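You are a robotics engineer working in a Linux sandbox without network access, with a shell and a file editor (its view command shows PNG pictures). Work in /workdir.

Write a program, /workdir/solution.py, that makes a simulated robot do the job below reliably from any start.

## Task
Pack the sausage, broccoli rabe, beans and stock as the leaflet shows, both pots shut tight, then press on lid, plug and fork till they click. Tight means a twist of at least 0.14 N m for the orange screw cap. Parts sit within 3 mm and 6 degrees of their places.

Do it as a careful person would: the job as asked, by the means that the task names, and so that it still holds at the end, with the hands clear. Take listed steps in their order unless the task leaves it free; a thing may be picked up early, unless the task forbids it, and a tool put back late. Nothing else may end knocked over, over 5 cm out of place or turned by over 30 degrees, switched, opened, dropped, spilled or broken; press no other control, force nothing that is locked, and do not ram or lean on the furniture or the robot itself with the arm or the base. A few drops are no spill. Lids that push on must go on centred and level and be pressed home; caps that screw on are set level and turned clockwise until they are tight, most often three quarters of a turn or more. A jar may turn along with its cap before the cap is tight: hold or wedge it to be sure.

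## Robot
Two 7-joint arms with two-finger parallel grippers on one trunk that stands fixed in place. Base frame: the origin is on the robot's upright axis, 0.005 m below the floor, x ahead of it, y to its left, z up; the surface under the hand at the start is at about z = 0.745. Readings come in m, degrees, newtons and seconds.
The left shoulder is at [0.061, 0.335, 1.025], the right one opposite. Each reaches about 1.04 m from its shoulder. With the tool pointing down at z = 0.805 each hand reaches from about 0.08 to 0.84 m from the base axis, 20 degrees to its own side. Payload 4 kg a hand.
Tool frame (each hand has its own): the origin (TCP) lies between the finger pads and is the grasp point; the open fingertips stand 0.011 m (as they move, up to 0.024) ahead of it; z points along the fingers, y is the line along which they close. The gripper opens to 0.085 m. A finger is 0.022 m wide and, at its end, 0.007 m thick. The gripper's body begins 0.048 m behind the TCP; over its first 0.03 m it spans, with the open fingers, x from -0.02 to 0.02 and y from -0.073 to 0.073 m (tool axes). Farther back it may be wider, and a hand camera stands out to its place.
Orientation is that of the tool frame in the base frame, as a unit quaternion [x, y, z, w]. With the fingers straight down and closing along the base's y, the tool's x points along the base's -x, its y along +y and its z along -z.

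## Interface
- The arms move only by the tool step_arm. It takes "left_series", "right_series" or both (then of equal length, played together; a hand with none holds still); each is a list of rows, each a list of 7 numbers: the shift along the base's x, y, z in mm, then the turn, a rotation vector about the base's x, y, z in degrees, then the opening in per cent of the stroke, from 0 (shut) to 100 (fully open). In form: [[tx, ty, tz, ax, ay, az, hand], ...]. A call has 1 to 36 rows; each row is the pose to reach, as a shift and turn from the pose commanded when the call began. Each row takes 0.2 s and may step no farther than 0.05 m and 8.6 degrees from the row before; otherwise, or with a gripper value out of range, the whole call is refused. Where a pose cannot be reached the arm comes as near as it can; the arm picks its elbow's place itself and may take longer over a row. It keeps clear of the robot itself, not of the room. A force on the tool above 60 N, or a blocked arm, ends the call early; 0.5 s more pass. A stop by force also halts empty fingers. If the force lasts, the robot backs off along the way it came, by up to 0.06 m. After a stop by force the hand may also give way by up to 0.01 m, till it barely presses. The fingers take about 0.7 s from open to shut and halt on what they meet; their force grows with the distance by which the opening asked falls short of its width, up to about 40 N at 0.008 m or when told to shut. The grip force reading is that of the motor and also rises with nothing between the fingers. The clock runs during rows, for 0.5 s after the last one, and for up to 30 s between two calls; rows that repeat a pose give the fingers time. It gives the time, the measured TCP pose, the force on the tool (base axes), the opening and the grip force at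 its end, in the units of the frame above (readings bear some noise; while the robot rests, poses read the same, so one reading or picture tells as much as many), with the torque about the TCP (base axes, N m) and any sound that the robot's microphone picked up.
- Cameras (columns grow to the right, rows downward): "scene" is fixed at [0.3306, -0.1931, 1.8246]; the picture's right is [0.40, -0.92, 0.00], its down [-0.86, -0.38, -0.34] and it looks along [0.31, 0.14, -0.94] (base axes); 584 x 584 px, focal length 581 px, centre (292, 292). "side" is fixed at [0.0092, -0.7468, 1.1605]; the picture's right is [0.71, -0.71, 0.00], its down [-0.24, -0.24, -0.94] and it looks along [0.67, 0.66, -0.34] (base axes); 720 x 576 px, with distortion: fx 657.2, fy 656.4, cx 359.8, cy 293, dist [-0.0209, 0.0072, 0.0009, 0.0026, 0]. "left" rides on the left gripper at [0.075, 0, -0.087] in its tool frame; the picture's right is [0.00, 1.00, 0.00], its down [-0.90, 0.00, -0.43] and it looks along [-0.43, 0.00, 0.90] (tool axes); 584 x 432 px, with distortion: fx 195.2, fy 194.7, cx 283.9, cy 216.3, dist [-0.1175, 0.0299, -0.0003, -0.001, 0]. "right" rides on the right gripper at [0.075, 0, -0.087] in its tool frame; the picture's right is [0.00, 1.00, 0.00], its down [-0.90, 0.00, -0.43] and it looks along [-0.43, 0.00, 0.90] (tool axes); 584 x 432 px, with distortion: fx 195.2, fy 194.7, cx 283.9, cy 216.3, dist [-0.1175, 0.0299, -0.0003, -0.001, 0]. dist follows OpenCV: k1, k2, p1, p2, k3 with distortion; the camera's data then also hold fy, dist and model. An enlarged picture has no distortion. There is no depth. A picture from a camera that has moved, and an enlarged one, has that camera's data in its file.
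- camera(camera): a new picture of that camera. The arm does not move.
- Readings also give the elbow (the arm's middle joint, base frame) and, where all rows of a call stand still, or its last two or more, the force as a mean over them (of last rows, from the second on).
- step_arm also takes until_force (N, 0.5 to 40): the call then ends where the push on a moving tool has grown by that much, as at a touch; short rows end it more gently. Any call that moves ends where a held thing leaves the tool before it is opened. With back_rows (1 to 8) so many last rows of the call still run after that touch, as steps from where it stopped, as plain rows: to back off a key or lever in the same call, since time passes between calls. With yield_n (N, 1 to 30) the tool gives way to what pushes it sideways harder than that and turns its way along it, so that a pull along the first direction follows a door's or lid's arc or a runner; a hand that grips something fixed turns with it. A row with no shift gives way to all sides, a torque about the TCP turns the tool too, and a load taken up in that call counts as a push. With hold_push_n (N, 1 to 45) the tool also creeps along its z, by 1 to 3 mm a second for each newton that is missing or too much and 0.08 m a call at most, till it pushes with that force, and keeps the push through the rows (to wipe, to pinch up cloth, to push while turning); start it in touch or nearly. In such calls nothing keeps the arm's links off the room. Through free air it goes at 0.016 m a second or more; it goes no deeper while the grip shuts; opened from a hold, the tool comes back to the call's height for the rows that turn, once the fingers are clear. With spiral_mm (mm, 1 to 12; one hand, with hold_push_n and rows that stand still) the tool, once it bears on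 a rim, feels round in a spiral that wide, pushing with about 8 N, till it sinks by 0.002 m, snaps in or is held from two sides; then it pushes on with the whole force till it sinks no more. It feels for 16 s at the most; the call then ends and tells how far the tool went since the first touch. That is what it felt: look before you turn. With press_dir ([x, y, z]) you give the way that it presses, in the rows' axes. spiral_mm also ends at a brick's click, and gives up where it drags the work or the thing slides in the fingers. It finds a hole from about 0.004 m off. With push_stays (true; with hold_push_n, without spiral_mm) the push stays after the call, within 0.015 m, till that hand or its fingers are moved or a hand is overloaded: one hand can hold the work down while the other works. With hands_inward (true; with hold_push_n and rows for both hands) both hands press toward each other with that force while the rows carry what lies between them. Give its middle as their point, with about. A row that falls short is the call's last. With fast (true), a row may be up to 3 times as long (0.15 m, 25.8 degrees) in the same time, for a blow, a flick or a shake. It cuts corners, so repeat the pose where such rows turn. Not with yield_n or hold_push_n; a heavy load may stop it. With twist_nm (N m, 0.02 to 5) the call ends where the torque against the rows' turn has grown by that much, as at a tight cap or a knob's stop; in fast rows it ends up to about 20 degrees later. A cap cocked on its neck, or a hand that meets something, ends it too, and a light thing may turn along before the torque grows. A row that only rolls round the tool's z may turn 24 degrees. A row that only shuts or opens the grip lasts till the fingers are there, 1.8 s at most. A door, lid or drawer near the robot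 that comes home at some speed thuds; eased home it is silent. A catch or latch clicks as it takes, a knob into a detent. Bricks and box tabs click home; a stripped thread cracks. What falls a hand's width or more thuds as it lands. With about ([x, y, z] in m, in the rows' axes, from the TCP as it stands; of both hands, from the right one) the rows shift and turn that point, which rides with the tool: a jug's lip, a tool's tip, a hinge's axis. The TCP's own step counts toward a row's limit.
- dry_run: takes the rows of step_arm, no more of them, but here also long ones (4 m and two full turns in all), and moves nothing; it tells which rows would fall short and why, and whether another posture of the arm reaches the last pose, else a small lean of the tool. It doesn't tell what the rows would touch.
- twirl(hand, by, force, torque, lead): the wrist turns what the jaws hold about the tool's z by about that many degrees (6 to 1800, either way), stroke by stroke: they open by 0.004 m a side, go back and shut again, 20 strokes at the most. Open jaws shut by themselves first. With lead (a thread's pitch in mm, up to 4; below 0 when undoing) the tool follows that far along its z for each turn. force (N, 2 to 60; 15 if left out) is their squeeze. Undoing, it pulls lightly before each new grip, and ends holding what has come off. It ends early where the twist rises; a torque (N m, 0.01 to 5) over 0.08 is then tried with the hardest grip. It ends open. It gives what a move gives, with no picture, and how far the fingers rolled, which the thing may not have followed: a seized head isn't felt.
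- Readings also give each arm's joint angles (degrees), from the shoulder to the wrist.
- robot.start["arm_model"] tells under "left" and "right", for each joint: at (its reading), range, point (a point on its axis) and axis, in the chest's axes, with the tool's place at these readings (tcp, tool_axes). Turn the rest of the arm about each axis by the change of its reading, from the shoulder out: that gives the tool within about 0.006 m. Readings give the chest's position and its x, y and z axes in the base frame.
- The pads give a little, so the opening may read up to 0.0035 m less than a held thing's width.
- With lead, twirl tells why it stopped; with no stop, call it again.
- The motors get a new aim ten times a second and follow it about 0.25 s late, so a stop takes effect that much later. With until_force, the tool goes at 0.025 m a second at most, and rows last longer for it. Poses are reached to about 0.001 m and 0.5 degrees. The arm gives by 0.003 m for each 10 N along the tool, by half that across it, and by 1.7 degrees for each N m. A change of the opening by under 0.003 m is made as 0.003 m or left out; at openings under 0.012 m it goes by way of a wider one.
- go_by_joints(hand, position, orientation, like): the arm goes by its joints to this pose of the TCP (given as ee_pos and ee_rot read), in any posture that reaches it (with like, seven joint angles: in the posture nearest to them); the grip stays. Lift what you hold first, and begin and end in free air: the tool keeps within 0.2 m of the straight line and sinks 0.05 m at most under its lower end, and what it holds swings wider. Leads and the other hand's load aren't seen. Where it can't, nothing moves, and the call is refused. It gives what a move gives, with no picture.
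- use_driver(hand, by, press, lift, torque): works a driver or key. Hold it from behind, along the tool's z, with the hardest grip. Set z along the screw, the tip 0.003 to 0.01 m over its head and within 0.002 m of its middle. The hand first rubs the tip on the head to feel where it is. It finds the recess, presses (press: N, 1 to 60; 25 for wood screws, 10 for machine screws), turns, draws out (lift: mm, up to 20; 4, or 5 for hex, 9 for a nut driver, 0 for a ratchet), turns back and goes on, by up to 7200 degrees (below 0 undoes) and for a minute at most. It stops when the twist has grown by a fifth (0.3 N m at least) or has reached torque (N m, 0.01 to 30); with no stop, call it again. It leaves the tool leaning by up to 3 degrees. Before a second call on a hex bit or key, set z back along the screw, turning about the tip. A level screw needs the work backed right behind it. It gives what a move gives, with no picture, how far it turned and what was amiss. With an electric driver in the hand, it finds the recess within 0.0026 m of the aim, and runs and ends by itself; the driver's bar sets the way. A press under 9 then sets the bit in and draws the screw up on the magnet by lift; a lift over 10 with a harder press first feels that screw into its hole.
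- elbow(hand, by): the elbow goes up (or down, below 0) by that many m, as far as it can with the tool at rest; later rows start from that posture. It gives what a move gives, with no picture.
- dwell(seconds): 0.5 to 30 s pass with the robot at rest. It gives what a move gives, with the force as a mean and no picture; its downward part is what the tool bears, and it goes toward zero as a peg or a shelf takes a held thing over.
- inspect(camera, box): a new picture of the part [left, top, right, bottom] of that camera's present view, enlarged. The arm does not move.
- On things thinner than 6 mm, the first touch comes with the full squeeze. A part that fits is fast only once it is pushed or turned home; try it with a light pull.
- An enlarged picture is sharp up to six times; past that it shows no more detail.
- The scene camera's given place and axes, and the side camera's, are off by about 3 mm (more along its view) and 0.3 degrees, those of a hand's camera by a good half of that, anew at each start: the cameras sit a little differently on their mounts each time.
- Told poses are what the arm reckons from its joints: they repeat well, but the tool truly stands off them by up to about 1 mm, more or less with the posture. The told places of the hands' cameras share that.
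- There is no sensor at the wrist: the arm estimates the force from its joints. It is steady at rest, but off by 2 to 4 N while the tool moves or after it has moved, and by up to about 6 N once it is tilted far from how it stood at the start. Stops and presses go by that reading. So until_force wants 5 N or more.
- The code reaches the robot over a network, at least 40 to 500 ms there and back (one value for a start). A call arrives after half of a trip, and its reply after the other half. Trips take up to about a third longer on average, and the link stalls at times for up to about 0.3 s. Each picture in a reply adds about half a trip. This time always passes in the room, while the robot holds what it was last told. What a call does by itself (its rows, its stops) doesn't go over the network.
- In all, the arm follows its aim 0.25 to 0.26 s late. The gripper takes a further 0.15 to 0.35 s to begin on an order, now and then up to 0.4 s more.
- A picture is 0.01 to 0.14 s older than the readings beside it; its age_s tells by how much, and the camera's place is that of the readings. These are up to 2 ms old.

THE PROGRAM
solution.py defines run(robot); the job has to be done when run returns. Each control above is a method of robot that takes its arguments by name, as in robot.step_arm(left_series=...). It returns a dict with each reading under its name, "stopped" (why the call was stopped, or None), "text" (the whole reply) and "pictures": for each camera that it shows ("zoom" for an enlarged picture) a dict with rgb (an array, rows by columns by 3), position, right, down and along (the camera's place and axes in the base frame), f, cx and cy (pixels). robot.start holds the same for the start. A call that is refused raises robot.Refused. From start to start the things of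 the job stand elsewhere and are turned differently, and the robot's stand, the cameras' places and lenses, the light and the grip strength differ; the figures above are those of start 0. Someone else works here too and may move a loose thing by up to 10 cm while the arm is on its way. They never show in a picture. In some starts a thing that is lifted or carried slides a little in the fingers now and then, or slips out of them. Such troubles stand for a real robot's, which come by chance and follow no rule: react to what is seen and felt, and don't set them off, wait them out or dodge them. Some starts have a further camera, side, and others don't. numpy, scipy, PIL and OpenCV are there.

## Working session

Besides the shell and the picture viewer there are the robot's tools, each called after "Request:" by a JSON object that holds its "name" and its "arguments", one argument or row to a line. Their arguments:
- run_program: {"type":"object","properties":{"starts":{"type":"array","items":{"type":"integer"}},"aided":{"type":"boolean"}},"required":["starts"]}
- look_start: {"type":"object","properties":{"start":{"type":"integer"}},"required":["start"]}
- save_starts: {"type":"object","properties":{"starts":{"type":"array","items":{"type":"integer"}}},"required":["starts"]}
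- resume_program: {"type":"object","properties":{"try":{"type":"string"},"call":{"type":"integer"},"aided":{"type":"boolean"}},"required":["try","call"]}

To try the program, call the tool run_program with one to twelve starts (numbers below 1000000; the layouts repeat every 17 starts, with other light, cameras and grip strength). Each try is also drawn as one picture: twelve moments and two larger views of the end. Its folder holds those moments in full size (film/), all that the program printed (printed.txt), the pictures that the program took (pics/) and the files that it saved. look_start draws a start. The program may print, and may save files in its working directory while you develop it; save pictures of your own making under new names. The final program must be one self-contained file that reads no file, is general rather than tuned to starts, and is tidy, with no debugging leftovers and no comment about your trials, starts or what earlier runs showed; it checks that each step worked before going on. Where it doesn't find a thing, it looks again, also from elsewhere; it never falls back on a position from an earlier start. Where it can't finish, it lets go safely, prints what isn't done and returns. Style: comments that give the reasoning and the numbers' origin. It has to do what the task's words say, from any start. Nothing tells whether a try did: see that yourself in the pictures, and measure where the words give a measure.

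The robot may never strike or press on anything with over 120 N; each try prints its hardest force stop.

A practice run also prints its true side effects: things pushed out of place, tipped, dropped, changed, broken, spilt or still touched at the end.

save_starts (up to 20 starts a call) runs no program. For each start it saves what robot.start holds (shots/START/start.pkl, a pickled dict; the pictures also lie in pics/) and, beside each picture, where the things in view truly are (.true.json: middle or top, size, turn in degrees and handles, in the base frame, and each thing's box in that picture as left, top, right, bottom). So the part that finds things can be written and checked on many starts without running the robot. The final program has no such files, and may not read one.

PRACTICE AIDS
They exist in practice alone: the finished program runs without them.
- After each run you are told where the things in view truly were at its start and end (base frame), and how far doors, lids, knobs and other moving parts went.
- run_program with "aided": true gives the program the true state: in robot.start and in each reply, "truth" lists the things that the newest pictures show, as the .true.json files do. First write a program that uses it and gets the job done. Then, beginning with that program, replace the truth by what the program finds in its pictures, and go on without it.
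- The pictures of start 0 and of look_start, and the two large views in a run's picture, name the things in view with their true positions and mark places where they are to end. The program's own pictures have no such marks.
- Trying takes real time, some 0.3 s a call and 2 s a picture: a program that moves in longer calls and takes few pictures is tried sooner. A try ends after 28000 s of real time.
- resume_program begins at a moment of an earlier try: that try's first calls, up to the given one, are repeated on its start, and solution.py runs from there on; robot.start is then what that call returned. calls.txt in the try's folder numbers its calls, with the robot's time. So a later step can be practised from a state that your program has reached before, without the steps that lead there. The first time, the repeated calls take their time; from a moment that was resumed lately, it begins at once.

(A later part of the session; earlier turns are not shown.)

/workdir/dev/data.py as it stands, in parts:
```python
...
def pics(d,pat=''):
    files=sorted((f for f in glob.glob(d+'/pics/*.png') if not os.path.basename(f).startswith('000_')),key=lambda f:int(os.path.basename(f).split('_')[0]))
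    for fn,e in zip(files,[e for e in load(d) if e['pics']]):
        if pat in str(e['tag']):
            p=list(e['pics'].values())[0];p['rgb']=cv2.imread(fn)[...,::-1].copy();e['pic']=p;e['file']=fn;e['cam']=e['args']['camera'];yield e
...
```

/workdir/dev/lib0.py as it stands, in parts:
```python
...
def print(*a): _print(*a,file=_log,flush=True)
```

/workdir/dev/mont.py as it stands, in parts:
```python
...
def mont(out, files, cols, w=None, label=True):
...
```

View /workdir/tmp/a.png

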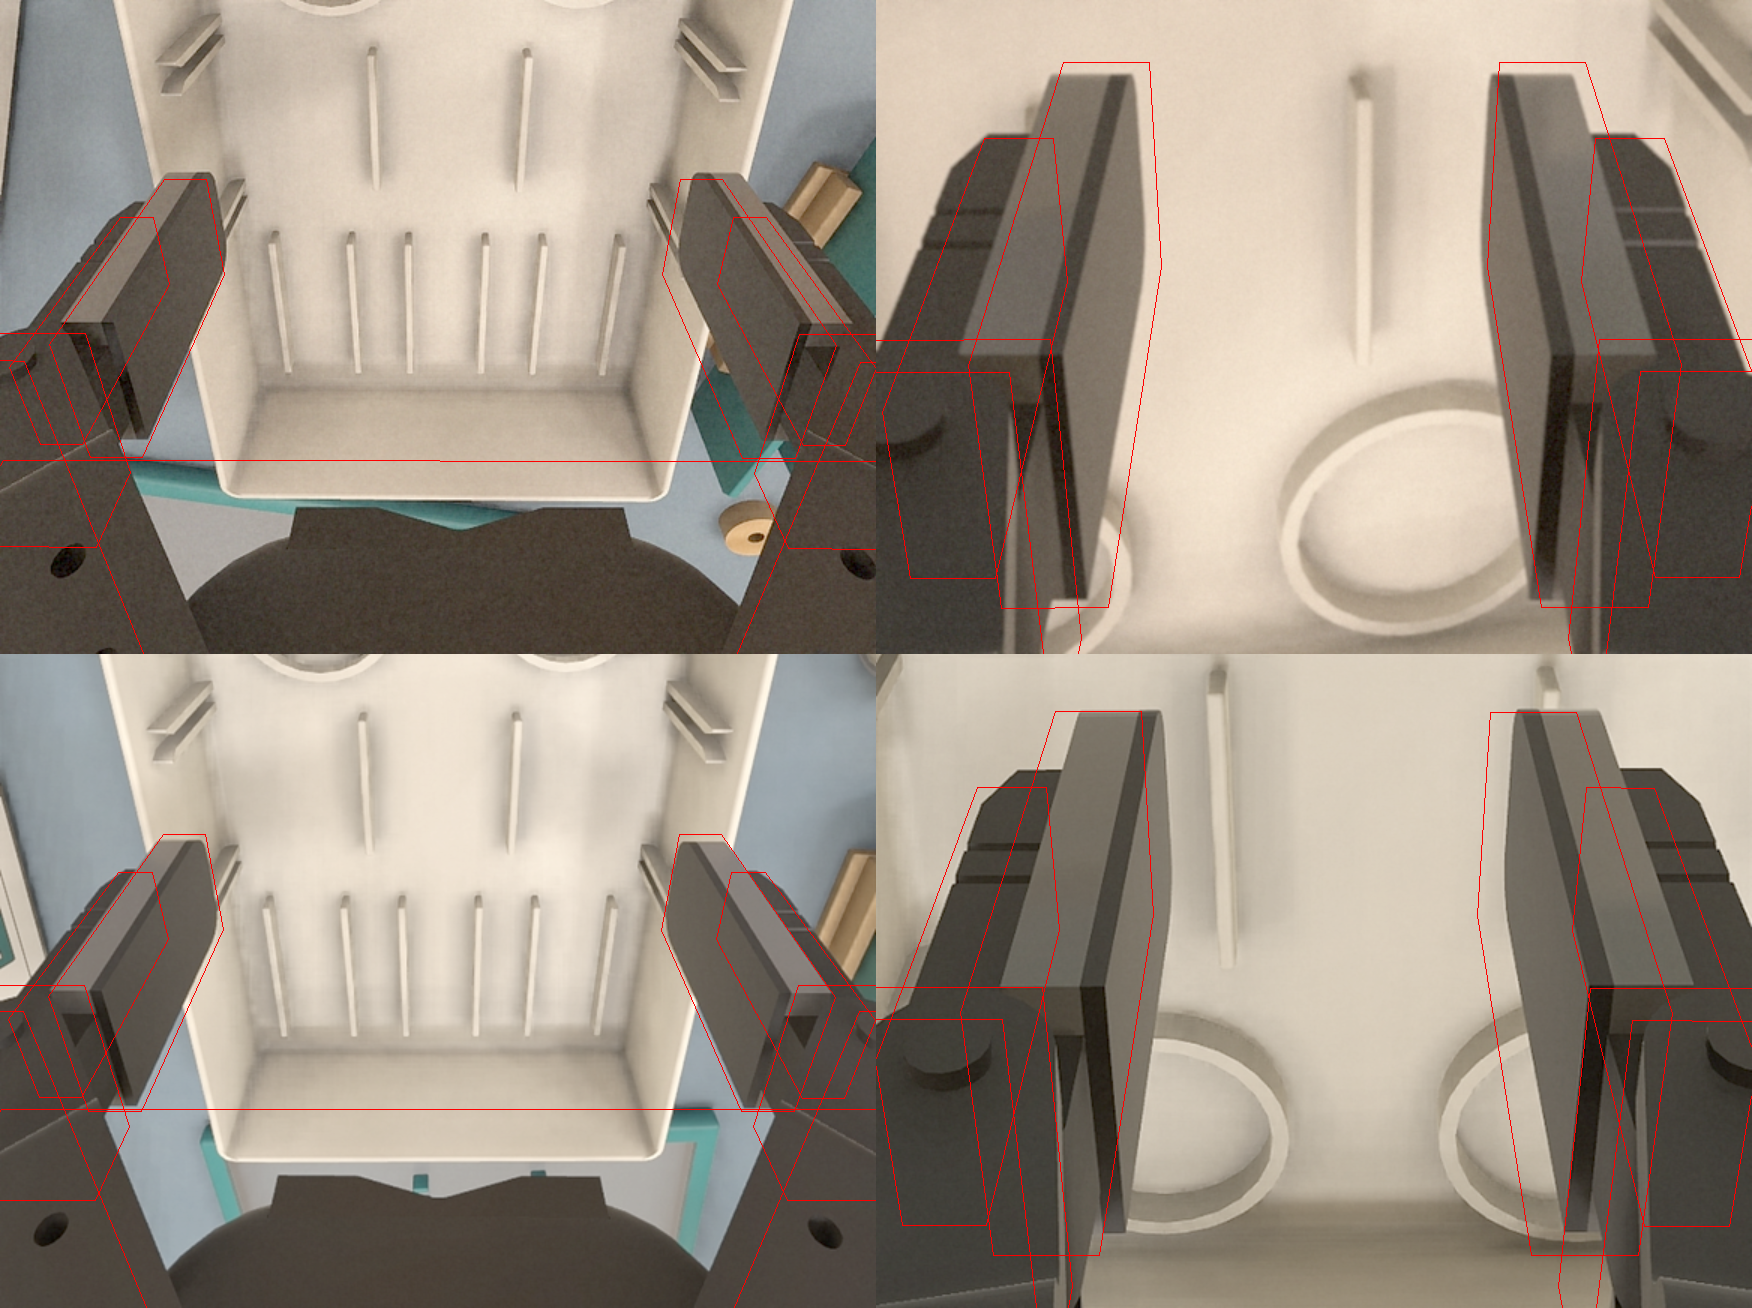

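```bash
cd /workdir && ls . src dev runs && cat src/10_geometry.py
```

```text
.:
dev
pics
runs
shots
solution.py
src
start0
tmp

dev:
collect.py
data.py
last.sh
lib0.py
meas.py
meas2.py
meas3.py
mont.py
spy.py
tab.py
truths.py

runs:
002_start0
003_start0
004_start6
005_start6
006_start2
006_start6
006_start8
007_start8
008_start8
009_start8
010_start8
011_start3
011_start9
012_start1
012_start3
012_start9
013_start1
013_start3
014_start1
014_start3
015_start1
016_start3
017_start103
018_start101
018_start106
018_start107
018_start111
018_start112
018_start115
018_start116

src:
10_geometry.py
30_arm.py
40_view.py
"""Pack the supper box as its leaflet shows.

Order: dividers, sausages, broccoli rabe, both pots, the pots' lids, then the box lid, plug and
fork. Every part goes the same way: it is found by colour and shape, its outline is fitted in
close pictures of a hand camera, a grip is planned that suits both its spot and its place, it is
measured again in the fingers, set down by feel, and looked at once the fingers are off it.

Units are millimetres, degrees and newtons. A pose is a 4 x 4 matrix.
"""
import itertools
from dataclasses import dataclass
from functools import cached_property, lru_cache

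import cv2
import numpy as np
from scipy.spatial.transform import Rotation


class Setback(Exception):
    """A step did not go as planned; it may be tried again after a fresh look."""


# ------------------------------------------------------------------------------------ geometry

inv = np.linalg.inv
norm = np.linalg.norm


def shift(x=0.0, y=0.0, z=0.0):
    pose = np.eye(4)
    pose[:3, 3] = x, y, z
    return pose


def turn(x=0.0, y=0.0, z=0.0):
    """The pose that turns by this rotation vector."""
    pose = np.eye(4)
    pose[:3, :3] = cv2.Rodrigues(np.radians(np.array([x, y, z], float)))[0]
    return pose


def apply(pose, points):
    return np.asarray(points, float) @ pose[:3, :3].T + pose[:3, 3]


def moved(pose, by):
    """The pose shifted by by[:3] and turned about its own origin by by[3:], in base axes."""
    out = turn(*by[3:]) @ pose
    out[:3, 3] = pose[:3, 3] + by[:3]
    return out


def between(start, end):
    """The shift and turn that take one pose to another: the inverse of moved."""
    spin = Rotation.from_matrix(end[:3, :3] @ start[:3, :3].T).as_rotvec(degrees=True)
    return np.r_[end[:3, 3] - start[:3, 3], spin]


def apart(one, other):
    """The distance between two poses as seen from above."""
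    return norm(one[:2, 3] - other[:2, 3])


def wrap(angle, period=360):
    return (angle + period / 2) % period - period / 2


def heading(vector):
    return np.degrees(np.arctan2(vector[1], vector[0]))


def lean(axis):
    """The level rotation vector that tips the vertical onto this axis."""
    across = np.array([-axis[1], axis[0], 0.0])
    return across / max(norm(across), 1e-9) * np.degrees(np.arctan2(norm(across), axis[2]))


def tilt(pose):
    return norm(lean(pose[:3, 2]))


def levelled(pose):
    return moved(pose, np.r_[0, 0, 0, -lean(pose[:3, 2])])


def grid(xs, ys, zs):
    return np.array(list(itertools.product(xs, ys, zs)), float)


def rings(*levels, at=(0, 0), count=64):
    """Points round the z axis, one circle for each (radius, height)."""
    angle = np.linspace(0, 2 * np.pi, count, endpoint=False)
    return np.vstack([np.c_[at[0] + radius * np.cos(angle), at[1] + radius * np.sin(angle),
                            np.full(count, height)] for radius, height in levels])


def slab(half_x, half_y, corner, *heights):
    """Points round a rectangle with rounded corners, at each height."""
    circles = rings(*[(corner, height) for height in heights], count=12)
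    return np.vstack([circles + [x * (half_x - corner), y * (half_y - corner), 0]
                      for x in (-1, 1) for y in (-1, 1)])


def block(xs, ys, zs, corner=0.0):
    """A solid: middle, half sizes and the radius of its upright edges."""
    ends = np.array([xs, ys, zs], float)
    return np.r_[ends.mean(1), np.ptp(ends, axis=1) / 2, corner]


def drum(radius, zs, at=(0, 0)):
    return block(at[0] + np.array([-radius, radius]), at[1] + np.array([-radius, radius]), zs,
                 radius)


def distance(points, solids):
    """From each point to the nearest of the solids; below zero inside one."""
    solids = np.asarray(solids)
    corner = solids[:, 6]
    beyond = np.abs(points[:, None] - solids[:, :3]) - solids[:, 3:6]

    def joined(a, b):
        return np.hypot(np.maximum(a, 0), np.maximum(b, 0)) + np.minimum(np.maximum(a, b), 0)

    level = joined(beyond[..., 0] + corner, beyond[..., 1] + corner) - corner
    return joined(level, beyond[..., 2]).min(1)
```

```bash
cd /workdir && cat src/30_arm.py src/40_view.py
```

```text
# ---------------------------------------------------------------------------------------- arms

DOWN = turn(x=180)          # fingers straight down, camera toward +x
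STROKE = 85.0
PAD_HALF = 11.0             # half a finger's width
PAD_THICK = 7.5
WRIST = 309.6               # from the wrist's centre to the TCP, by the arm model
SPAN = (252.0, 729.0)       # shoulder to wrist with the elbow just inside its range of 2..145
TWIST_LIMIT = 160.0         # the last joint stops at 175
BEND_LIMIT = 108.0          # the wrist bends to 117
UPPER_ARM, FOREARM = 420.8, 314.3


def tip_ahead(gap):
    """How far the fingertips stand ahead of the TCP: they swing on 57.5 mm links, from 11 mm
    when open to 24 mm when shut."""
    return np.sqrt(57.5 ** 2 - (gap / 2 - 5.7) ** 2) - 33.0


def hand_pieces(gap):
    """The corners of the gripper's convex pieces in the tool frame, as its camera shows them:
    a pad, its narrower back, and the knuckle that flares out from 38 mm above the tip."""
    tip, inner = tip_ahead(gap), gap / 2
    finger = [grid((-PAD_HALF, PAD_HALF), (inner, inner + PAD_THICK), (tip, tip - 37.5)),
              grid((-7.5, 7.5), (inner + PAD_THICK, inner + 13.3), (tip - 6.5, tip - 38)),
              np.vstack([grid((-13.5, 13.5), (inner + 2, inner + 13.3), [tip - 38]),
                         grid((-13.5, 13.5), (inner + 2, inner + 31.5), [tip - 48])]),
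              np.vstack([grid((-20, 20), (inner + 2, inner + 31.5), [tip - 48]),
                         grid((-20, 20), (5, max(63, inner + 31.5)), [-80])])]
    return finger + [piece * [1, -1, 1] for piece in finger] + [
        grid((-20, 20), (-40, 40), (-48, -80))]


@lru_cache(maxsize=None)
def hand_points(gap):
    """Points on the hand for clearance checks: close enough on the fingers that no rib of the
    box fits between two of them, sparser on the palm, the wrist and the camera."""
    points = []
    for piece in hand_pieces(gap):
        for a, b in itertools.combinations(range(8), 2):
            if a ^ b in (1, 2, 4):
                low = min(piece[a, 2], piece[b, 2]) > tip_ahead(gap) - 49
                count = int(norm(piece[a] - piece[b]) / (3.5 if low else 12)) + 2
                points.append(np.linspace(piece[a], piece[b], count))
    camera = grid((-23, 0, 23), (-23, 0, 23), (2, -26))
    points += [rings((40, -78), (48, -130), (48, -190), (48, -250), count=10),
               apply(shift(75, 0, -87) @ turn(y=-25.5), camera)]
    return np.unique(np.vstack(points).round(2), axis=0)


class Arm:
    """One arm. It keeps the commanded pose, because rows count from that and not from the
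    measured one."""

    def __init__(self, robot, side):
        self.robot, self.side = robot, side
        self.reading = robot.start
        self.aim, self.opening = self.pose, min(self.gap, STROKE)
        self.clicks = 0
        self.outward = outward = 1 if side == "left" else -1
        self.shoulder = np.array([60.0, 330.0 * outward, 1024.7])
        # Beside the trunk the arm hides nothing of the table from the scene camera.
        self.home = shift(250, 650 * outward, 1000) @ turn(z=60 * outward) @ DOWN

    def read(self, name):
        return np.array(self.reading[f"{self.side}_{name}"], float)

    @property
    def pose(self):
        pose = shift(*self.read("ee_pos") * 1000)
        pose[:3, :3] = Rotation.from_quat(self.read("ee_rot")).as_matrix()
        return pose

    @property
    def gap(self):
        return float(self.read("finger_gap")) * 1000

    @property
    def force(self):
        return self.read("wrist_force")

    def polar(self, pose):
        """Azimuth, radius and height about the shoulder, then the tool's lean and its twist
        against the azimuth. The twist is near enough the last joint's angle."""
        offset = pose[:2, 3] - self.shoulder[:2]
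        local = turn(z=-heading(offset)) @ pose @ DOWN
        tipped = lean(local[:3, 2])
        twist = heading((turn(*-tipped) @ local)[:3, 0])
        return np.r_[heading(offset), norm(offset), pose[2, 3], tipped[:2], twist]

    def from_polar(self, azimuth, radius, height, lean_x, lean_y, twist):
        return (shift(*self.shoulder[:2]) @ turn(z=azimuth) @ shift(radius, 0, height)
                @ turn(lean_x, lean_y) @ turn(z=twist) @ DOWN)

    def wrist(self, pose):
        return pose[:3, 3] - WRIST * pose[:3, 2] - self.shoulder

    def reaches(self, pose, rise=0.0, spare=0.0):
        """Whether the pose, and the one that much above it, can be had with the elbow up."""
        wrist = self.wrist(pose)
        span = norm(wrist)
        if not all(SPAN[0] + spare < s < SPAN[1] - spare
                   for s in (span, norm(wrist + [0, 0, rise]))):
            return False
        along = wrist / span
        up = np.array([0, 0, 1.0]) - along[2] * along
        cos = (FOREARM ** 2 + span ** 2 - UPPER_ARM ** 2) / (2 * FOREARM * span)
        forearm = cos * along - np.sqrt(1 - cos ** 2) * up / norm(up)
        return (forearm @ pose[:3, 2] > np.cos(np.radians(BEND_LIMIT))
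                and abs(self.polar(pose)[5]) < TWIST_LIMIT - spare)

    def within_reach(self, pose):
        """The pose, drawn level toward the shoulder or away from it as far as the arm needs."""
        wrist = self.wrist(pose)
        span = np.clip(norm(wrist), SPAN[0] + 2, SPAN[1] - 2)
        level = np.sqrt(span ** 2 - wrist[2] ** 2)
        return shift(*wrist[:2] * (level / norm(wrist[:2]) - 1)) @ pose

    def note(self, reply):
        self.reading = reply
        sounds = [line for line in reply["text"].splitlines() if line.startswith("heard")]
        self.clicks += any("snap" in line or "click" in line for line in sounds)
        short = bool(reply["stopped"]) or "out of reach" in reply["text"]
        if short:
            self.aim = self.pose
        return not short

    def follow(self, poses, **guards):
        """Goes through the poses, one row each. False if it was stopped on the way."""
        for first in range(0, len(poses), 24):      # keeps a call's turn under half a circle
            some = poses[first:first + 24]
            rows = [[*map(float, between(self.aim, pose)), float(self.opening / STROKE * 100)]
                    for pose in some]
            reply = self.robot.step_arm(**{f"{self.side}_series": rows}, **guards)
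            self.aim = some[-1]
            if not self.note(reply):
                return False
        return True

    def line(self, goal, step=15.0, rest=1, **guards):
        """Goes straight to the goal and rests there for some rows, as the arm follows late."""
        way = between(self.aim, goal)
        count = int(max(norm(way[:3]) / step, norm(way[3:]) / 7)) + 1
        poses = [moved(self.aim, way * (row + 1) / count) for row in range(count)]
        return self.follow(poses + [goal] * rest, **guards)

    def travel(self, goal, height, step=40.0):
        """Up to the height, round the shoulder and down to the goal. Going by azimuth and twist
        keeps the last joint off its stop; starting and ending softly keeps open pots calm."""
        start, end = self.polar(self.aim), self.polar(goal)
        if abs(start[5]) > 140 and start[5] * self.outward * self.read("joint angles")[6] > 0:
            start[5] -= 360 * np.sign(start[5])     # the joint is wound the other way round
        corners = np.array([start, start, end, end])
        corners[1:3, 2] = np.maximum(corners[1:3, 2], height)
        poses = []
        for a, b in zip(corners, corners[1:]):
            way = b - a
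            length = norm([np.radians(way[0]) * max(a[1], b[1]), way[1], way[2]])
            angle = abs(way[0] + way[5]) + norm(way[3:5]) + abs(way[0]) * np.radians(
                max(norm(a[3:5]), norm(b[3:5])))
            if length > 0.5 or angle > 0.2:
                count = int(max(length / step, angle / 6.5)) + 1
                speed = np.convolve(np.ones(count), np.ones(3))
                poses += [self.within_reach(self.from_polar(*(a + way * share)))
                          for share in np.cumsum(speed) / speed.sum()]
        return self.follow(poses + [goal] * 2)

    def jaws(self, gap):
        """Sets the opening and waits for the fingers, which may begin up to 0.75 s late."""
        if abs(gap - self.opening) < 0.1:
            return
        self.opening = gap
        self.follow([self.aim] * 3)
        for _ in range(4):
            before = self.gap
            if abs(before - gap) < 1:
                break
            self.follow([self.aim])
            if abs(self.gap - before) < 0.4:
                break

    def raise_elbow(self):
        """Turning the tool lets the elbow sink sideways; the reach checks assume it is up."""
        if abs(self.read("joint angles")[2]) > 20:
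            self.note(self.robot.elbow(hand=self.side, by=0.3))

    def park(self):
        if norm(between(self.aim, self.home)) > 1:
            self.travel(self.home, self.home[2, 3])
            self.raise_elbow()
# ------------------------------------------------------------------------------------- cameras

def camera_pose(picture):
    pose = shift(*np.array(picture["position"], float) * 1000)
    pose[:3, :3] = np.array([picture["right"], picture["down"], picture["along"]], float).T
    return pose


def project(picture, pose, points):
    """Where points fall in a picture; those behind the lens land far outside it."""
    x, y, depth = apply(inv(pose), points).T
    x, y = x / np.maximum(depth, 1e-3), y / np.maximum(depth, 1e-3)
    if picture.get("dist") is not None:
        k1, k2, p1, p2, k3 = picture["dist"]
        r2 = np.minimum(x * x + y * y, 9.0)
        radial = 1 + r2 * (k1 + r2 * (k2 + r2 * k3))
        x, y = (x * radial + 2 * p1 * x * y + p2 * (r2 + 2 * x * x),
                y * radial + 2 * p2 * x * y + p1 * (r2 + 2 * y * y))
    pixels = np.c_[x * picture["f"] + picture["cx"],
                   y * picture.get("fy", picture["f"]) + picture["cy"]]
    return np.clip(pixels - 0.5, -2e4, 2e4)


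def sample(image, pixels):
    return cv2.remap(image, np.float32(pixels), None, cv2.INTER_LINEAR,
                     borderMode=cv2.BORDER_REPLICATE)


class View:
    """A picture with the place of its camera."""

    def __init__(self, camera, picture, pose, covers):
        self.camera, self.picture, self.pose = camera, picture, pose
        self.eye = pose[:3, 3]
        self.rgb = cv2.GaussianBlur(np.asarray(picture["rgb"], np.float32), (0, 0), 0.8)
        self.size = np.array(self.rgb.shape[1::-1])
        self.covered = cv2.dilate(self.paint(covers), np.ones((5, 5), np.uint8))

    def pixels(self, points):
        return project(self.picture, self.pose, points)

    def paint(self, pieces):
        """A mask of the convex pieces."""
        mask = np.zeros(self.rgb.shape[:2], np.uint8)
        for piece in pieces:
            cv2.fillConvexPoly(mask, cv2.convexHull(np.int32(self.pixels(piece).round())), 1)
        return mask

    def under(self, mask, pixels):
        column, row = np.clip(pixels.round(), 0, self.size - 1).astype(int).T
        return mask[row, column] > 0

    def shows(self, pixels):
        inside = ((pixels > 2) & (pixels < self.size - 3)).all(1)
        return inside & ~self.under(self.covered, pixels)


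class Camera:
    """The scene camera, or the one on an arm's hand."""

    def __init__(self, robot, name, arm=None):
        self.robot, self.name, self.arm = robot, name, arm
        self.lens = robot.start["pictures"][name]
        self.mount = inv(self.carrier) @ camera_pose(self.lens)
        self.offset = np.zeros(3)       # of the true place from the told one, in carrier axes
        self.table_colour = None

    @property
    def carrier(self):
        return self.arm.pose if self.arm else np.eye(4)

    def look(self, points=None, margin=0.0):
        """A new picture; with points, one enlarged round them."""
        if points is None:
            picture = self.robot.camera(camera=self.name)["pictures"][self.name]
        else:
            pose = self.carrier @ self.mount
            size = np.array(np.shape(self.lens["rgb"])[1::-1])
            pixels = np.clip(project(self.lens, pose, points), 0, size)
            border = 2 * margin * self.lens["f"] / norm(points.mean(0) - pose[:3, 3])
            share = np.clip(((np.ptp(pixels, axis=0) + border) / size).max(), 1 / 6, 1)
            corner = np.clip((pixels.min(0) + pixels.max(0) - share * size) / 2,
                             0, (1 - share) * size)
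            box = [int(edge) for edge in (*corner, *(corner + share * size))]
            picture = self.robot.inspect(camera=self.name, box=box)["pictures"]["zoom"]
        covers = [apply(self.carrier, piece) for piece in hand_pieces(self.arm.gap)
                  ] if self.arm else []
        pose = shift(*self.carrier[:3, :3] @ self.offset) @ camera_pose(picture)
        return View(self, picture, pose, covers)
```

```bash
cd /workdir; cat dev/spy.py dev/data.py dev/collect.py dev/truths.py dev/mont.py
```

```text
# ---- development wrapper
import pickle as _pk, time as _time, traceback as _tb, builtins as _bi
_log=open('log.txt','w')
def LOG(*a): _bi.print('%5.0f'%_Spy.t,*[np.round(x,1).tolist() if isinstance(x,np.ndarray) else round(float(x),2) if isinstance(x,(float,np.floating)) else x for x in a],file=_log,flush=True)
class _Spy:
    t=0;truth=None;me=None
    def __init__(s,r): s.r=r;s.start=r.start;s.Refused=r.Refused;s.n=0;s.last=r.start;s.f=open('spy.pkl','wb');_Spy.me=s;s.tag=''
    def __getattr__(s,name):
        def call(**k):
            try: o=getattr(s.r,name)(**k)
            except s.r.Refused as e: LOG('REFUSED',name,str(e)[:200]);raise
            s.n+=1
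            if 'left_ee_pos' in o:
                s.last=o;_Spy.t=o['time_s']
                x=[l.split('; the commanded')[0] for l in o['text'].split('\n') if not l.startswith(('left_','right_','chest','time_s','stops so')) and 'joints allow' not in l and 'as much as was asked' not in l and l]
                if x: LOG('   #%d'%s.n,name,x)
            _pk.dump(dict(n=s.n,name=name,tag=s.tag,args=k,text=o['text'],truth=o.get('truth'),pics={c:{a:b for a,b in p.items() if a!='rgb'} for c,p in (o.get('pictures') or {}).items()},reading={a:b for a,b in s.last.items() if a.startswith(('left_','right_','time'))}),s.f);s.f.flush()
            if o.get('truth') and o.get('pictures'): _Spy.truth=o['truth']
            return o
        return call
_run=run
def run(robot):
    try: _run(_Spy(robot))
    except Exception: LOG('CRASH',_tb.format_exc())
    LOG('cpu',_time.process_time())
import pickle,glob,cv2,numpy as np,os,types
def load(d):
    f=open(d+'/spy.pkl','rb');L=[]
    while True:
        try:L.append(pickle.load(f))
        except EOFError:return L
def pics(d,pat=''):
    files=sorted((f for f in glob.glob(d+'/pics/*.png') if not os.path.basename(f).startswith('000_')),key=lambda f:int(os.path.basename(f).split('_')[0]))
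    for fn,e in zip(files,[e for e in load(d) if e['pics']]):
        if pat in str(e['tag']):
            p=list(e['pics'].values())[0];p['rgb']=cv2.imread(fn)[...,::-1].copy();e['pic']=p;e['file']=fn;e['cam']=e['args']['camera'];yield e
def src(*skip):
    import sys
    m=types.ModuleType('sol');sys.modules['sol']=m
    for f in sorted(glob.glob('/workdir/src/*.py')):
        if not any(s in f for s in skip): exec(compile(open(f).read(),f,'exec'),m.__dict__)
    return m
def tool(S,e,side=None):
    r=e['reading'];side=side or e['cam'];T=S.shift(*np.array(r[side+'_ee_pos'])*1000);T[:3,:3]=S.Rotation.from_quat(r[side+'_ee_rot']).as_matrix();return T,r[side+'_finger_gap']*1000
def view(S,e,cam=None):
    cam=cam or types.SimpleNamespace(offset=np.zeros(3),table_colour=None)
    if e['cam']=='scene': return S.View(cam,e['pic'],S.shift(*cam.offset)@S.camera_pose(e['pic']),[])
    T,g=tool(S,e);return S.View(cam,e['pic'],S.shift(*T[:3,:3]@cam.offset)@S.camera_pose(e['pic']),[S.apply(T,p) for p in S.hand_pieces(g)])
def run(robot):
    A={s:Arm(robot,s) for s in('left','right')};C={s:Camera(robot,s,A[s]) for s in A};S=Camera(robot,'scene')
    for a in A.values(): LOG(a.polar(a.aim),a.read('joint angles'));a.park();LOG('park',between(a.aim,a.pose),a.read('joint angles'))
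    robot.tag='scene';S.look();T=_Spy.truth;LOG(len(T));box=[t for t in T if 'supper' in t['name']][0];z=box['centre'][2]*1000-28;rng=np.random.default_rng(int(z+box['yaw']))
    def over(a,p,h,tw):
        q=a.polar(shift(*p[:2],z+h)@DOWN);q[5]=tw
        for l in(0,-10,10,-20,-30,-40,-50):
            q[4]=l
            if a.reaches(a.from_polar(*q)):break
        return a.within_reach(a.from_polar(*q))
    for s,a in A.items():
        mine=[t for t in T if t is box or min(A,key=lambda k:norm(np.array(t['centre'][:2])*1000-A[k].shoulder[:2]))==s];seen=set();tw=0
        for t in mine:
            if t['name'] in seen and not t['tilt']:continue
            seen.add(t['name']);p=np.array(t['centre'])*1000;sz=np.array(t['size'])*500
            pts=apply(shift(*p)@turn(z=t['yaw']),grid(*[(-x,x) for x in sz]))
            a.travel(over(a,p,170,tw),z+170);a.raise_elbow();LOG(t['name'],between(a.aim,a.pose),a.read('joint angles'))
            robot.tag='wide '+t['name'];C[s].look(rings((160 if t is box else 130,z),at=p[:2]))
            tw=rng.uniform(-100,100) if t is not box else 0;a.travel(over(a,p,max(p[2]-z+65,95 if sz[2]>20 else 0)+20*(t is box),tw),z+120)
            robot.tag='near '+t['name'];C[s].look(pts,10)
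            if t is box:
                a.travel(over(a,p,130,wrap(t['yaw']-a.polar(a.aim)[0],180))@shift(60),z+120)
                for g in(85,30,60):
                    a.jaws(g);robot.tag='finger';C[s].look(apply(a.pose,np.vstack(hand_pieces(a.gap)[0:5:4])),4)
        a.park()
import json,glob,numpy as np
def things(s):
    T={}
    for f in glob.glob(f'/workdir/shots/{s}/pics/*.true.json'):
        for t in json.load(open(f))['things']: T[(t['name'],tuple(t['centre']))]=t
    return list(T.values())
import sys
from PIL import Image, ImageDraw
def mont(out, files, cols, w=None, label=True):
    ims=[Image.open(f).convert('RGB') if isinstance(f,str) else Image.fromarray(f) for f in files]
    if w: ims=[i.resize((w,int(i.height*w/i.width)),Image.LANCZOS) for i in ims]
    W=max(i.width for i in ims);H=max(i.height for i in ims)
    rows=(len(ims)+cols-1)//cols
    m=Image.new('RGB',(W*cols,H*rows))
    d=ImageDraw.Draw(m)
    for k,i in enumerate(ims):
        m.paste(i,((k%cols)*W,(k//cols)*H))
        if label and isinstance(files[k],str): d.text(((k%cols)*W+2,(k//cols)*H+2),files[k].replace('runs/','').replace('pics/',''),fill=(255,255,0))
    m.save(out)
if __name__=='__main__':
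    mont(sys.argv[1],sys.argv[4:],int(sys.argv[2]),int(sys.argv[3]) or None)
```

```bash
cd /workdir && cat > tmp/m.py <<'E'
import sys;sys.path.insert(0,'dev')
from data import *;from mont import mont
L=list(pics('runs/018_start101'))
print([(e['tag'],e['pic']['rgb'].shape[:2]) for e in L][:8],len(L))
mont('tmp/a.png',[e['pic']['rgb'] for e in L if e['tag'].startswith('near')][:16],4,480)
import glob
mont('tmp/b.png',[next(pics(d,'scene'))['pic']['rgb'] for d in sorted(glob.glob('runs/01[78]_*'))][:6],3,None)
print(L[2]['truth'][:3]); print(L[2]['pic'].keys())
E
python tmp/m.py
```

```text
[('scene', (584, 584)), ('wide supper box', (436, 584)), ('near supper box', (436, 584)), ('finger', (436, 584)), ('finger', (436, 584)), ('finger', (436, 584)), ('wide divider', (436, 584)), ('near divider', (436, 584))] 31
[{'name': 'supper box', 'centre': [0.653, 0.156, 0.761], 'size': [0.252, 0.176, 0.056], 'yaw': -61.0, 'tilt': 0, 'foot_top_z': [0.733, 0.789]}, {'name': 'divider', 'centre': [0.464, 0.127, 0.761], 'size': [0.004, 0.168, 0.046], 'yaw': 11.0, 'tilt': 0, 'foot_top_z': [0.738, 0.784]}, {'name': 'divider', 'centre': [0.503, 0.135, 0.761], 'size': [0.004, 0.168, 0.046], 'yaw': 11.0, 'tilt': 0, 'foot_top_z': [0.738, 0.784]}]
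dict_keys(['position', 'right', 'down', 'along', 'f', 'cx', 'cy', 'age_s', 'rgb'])
```

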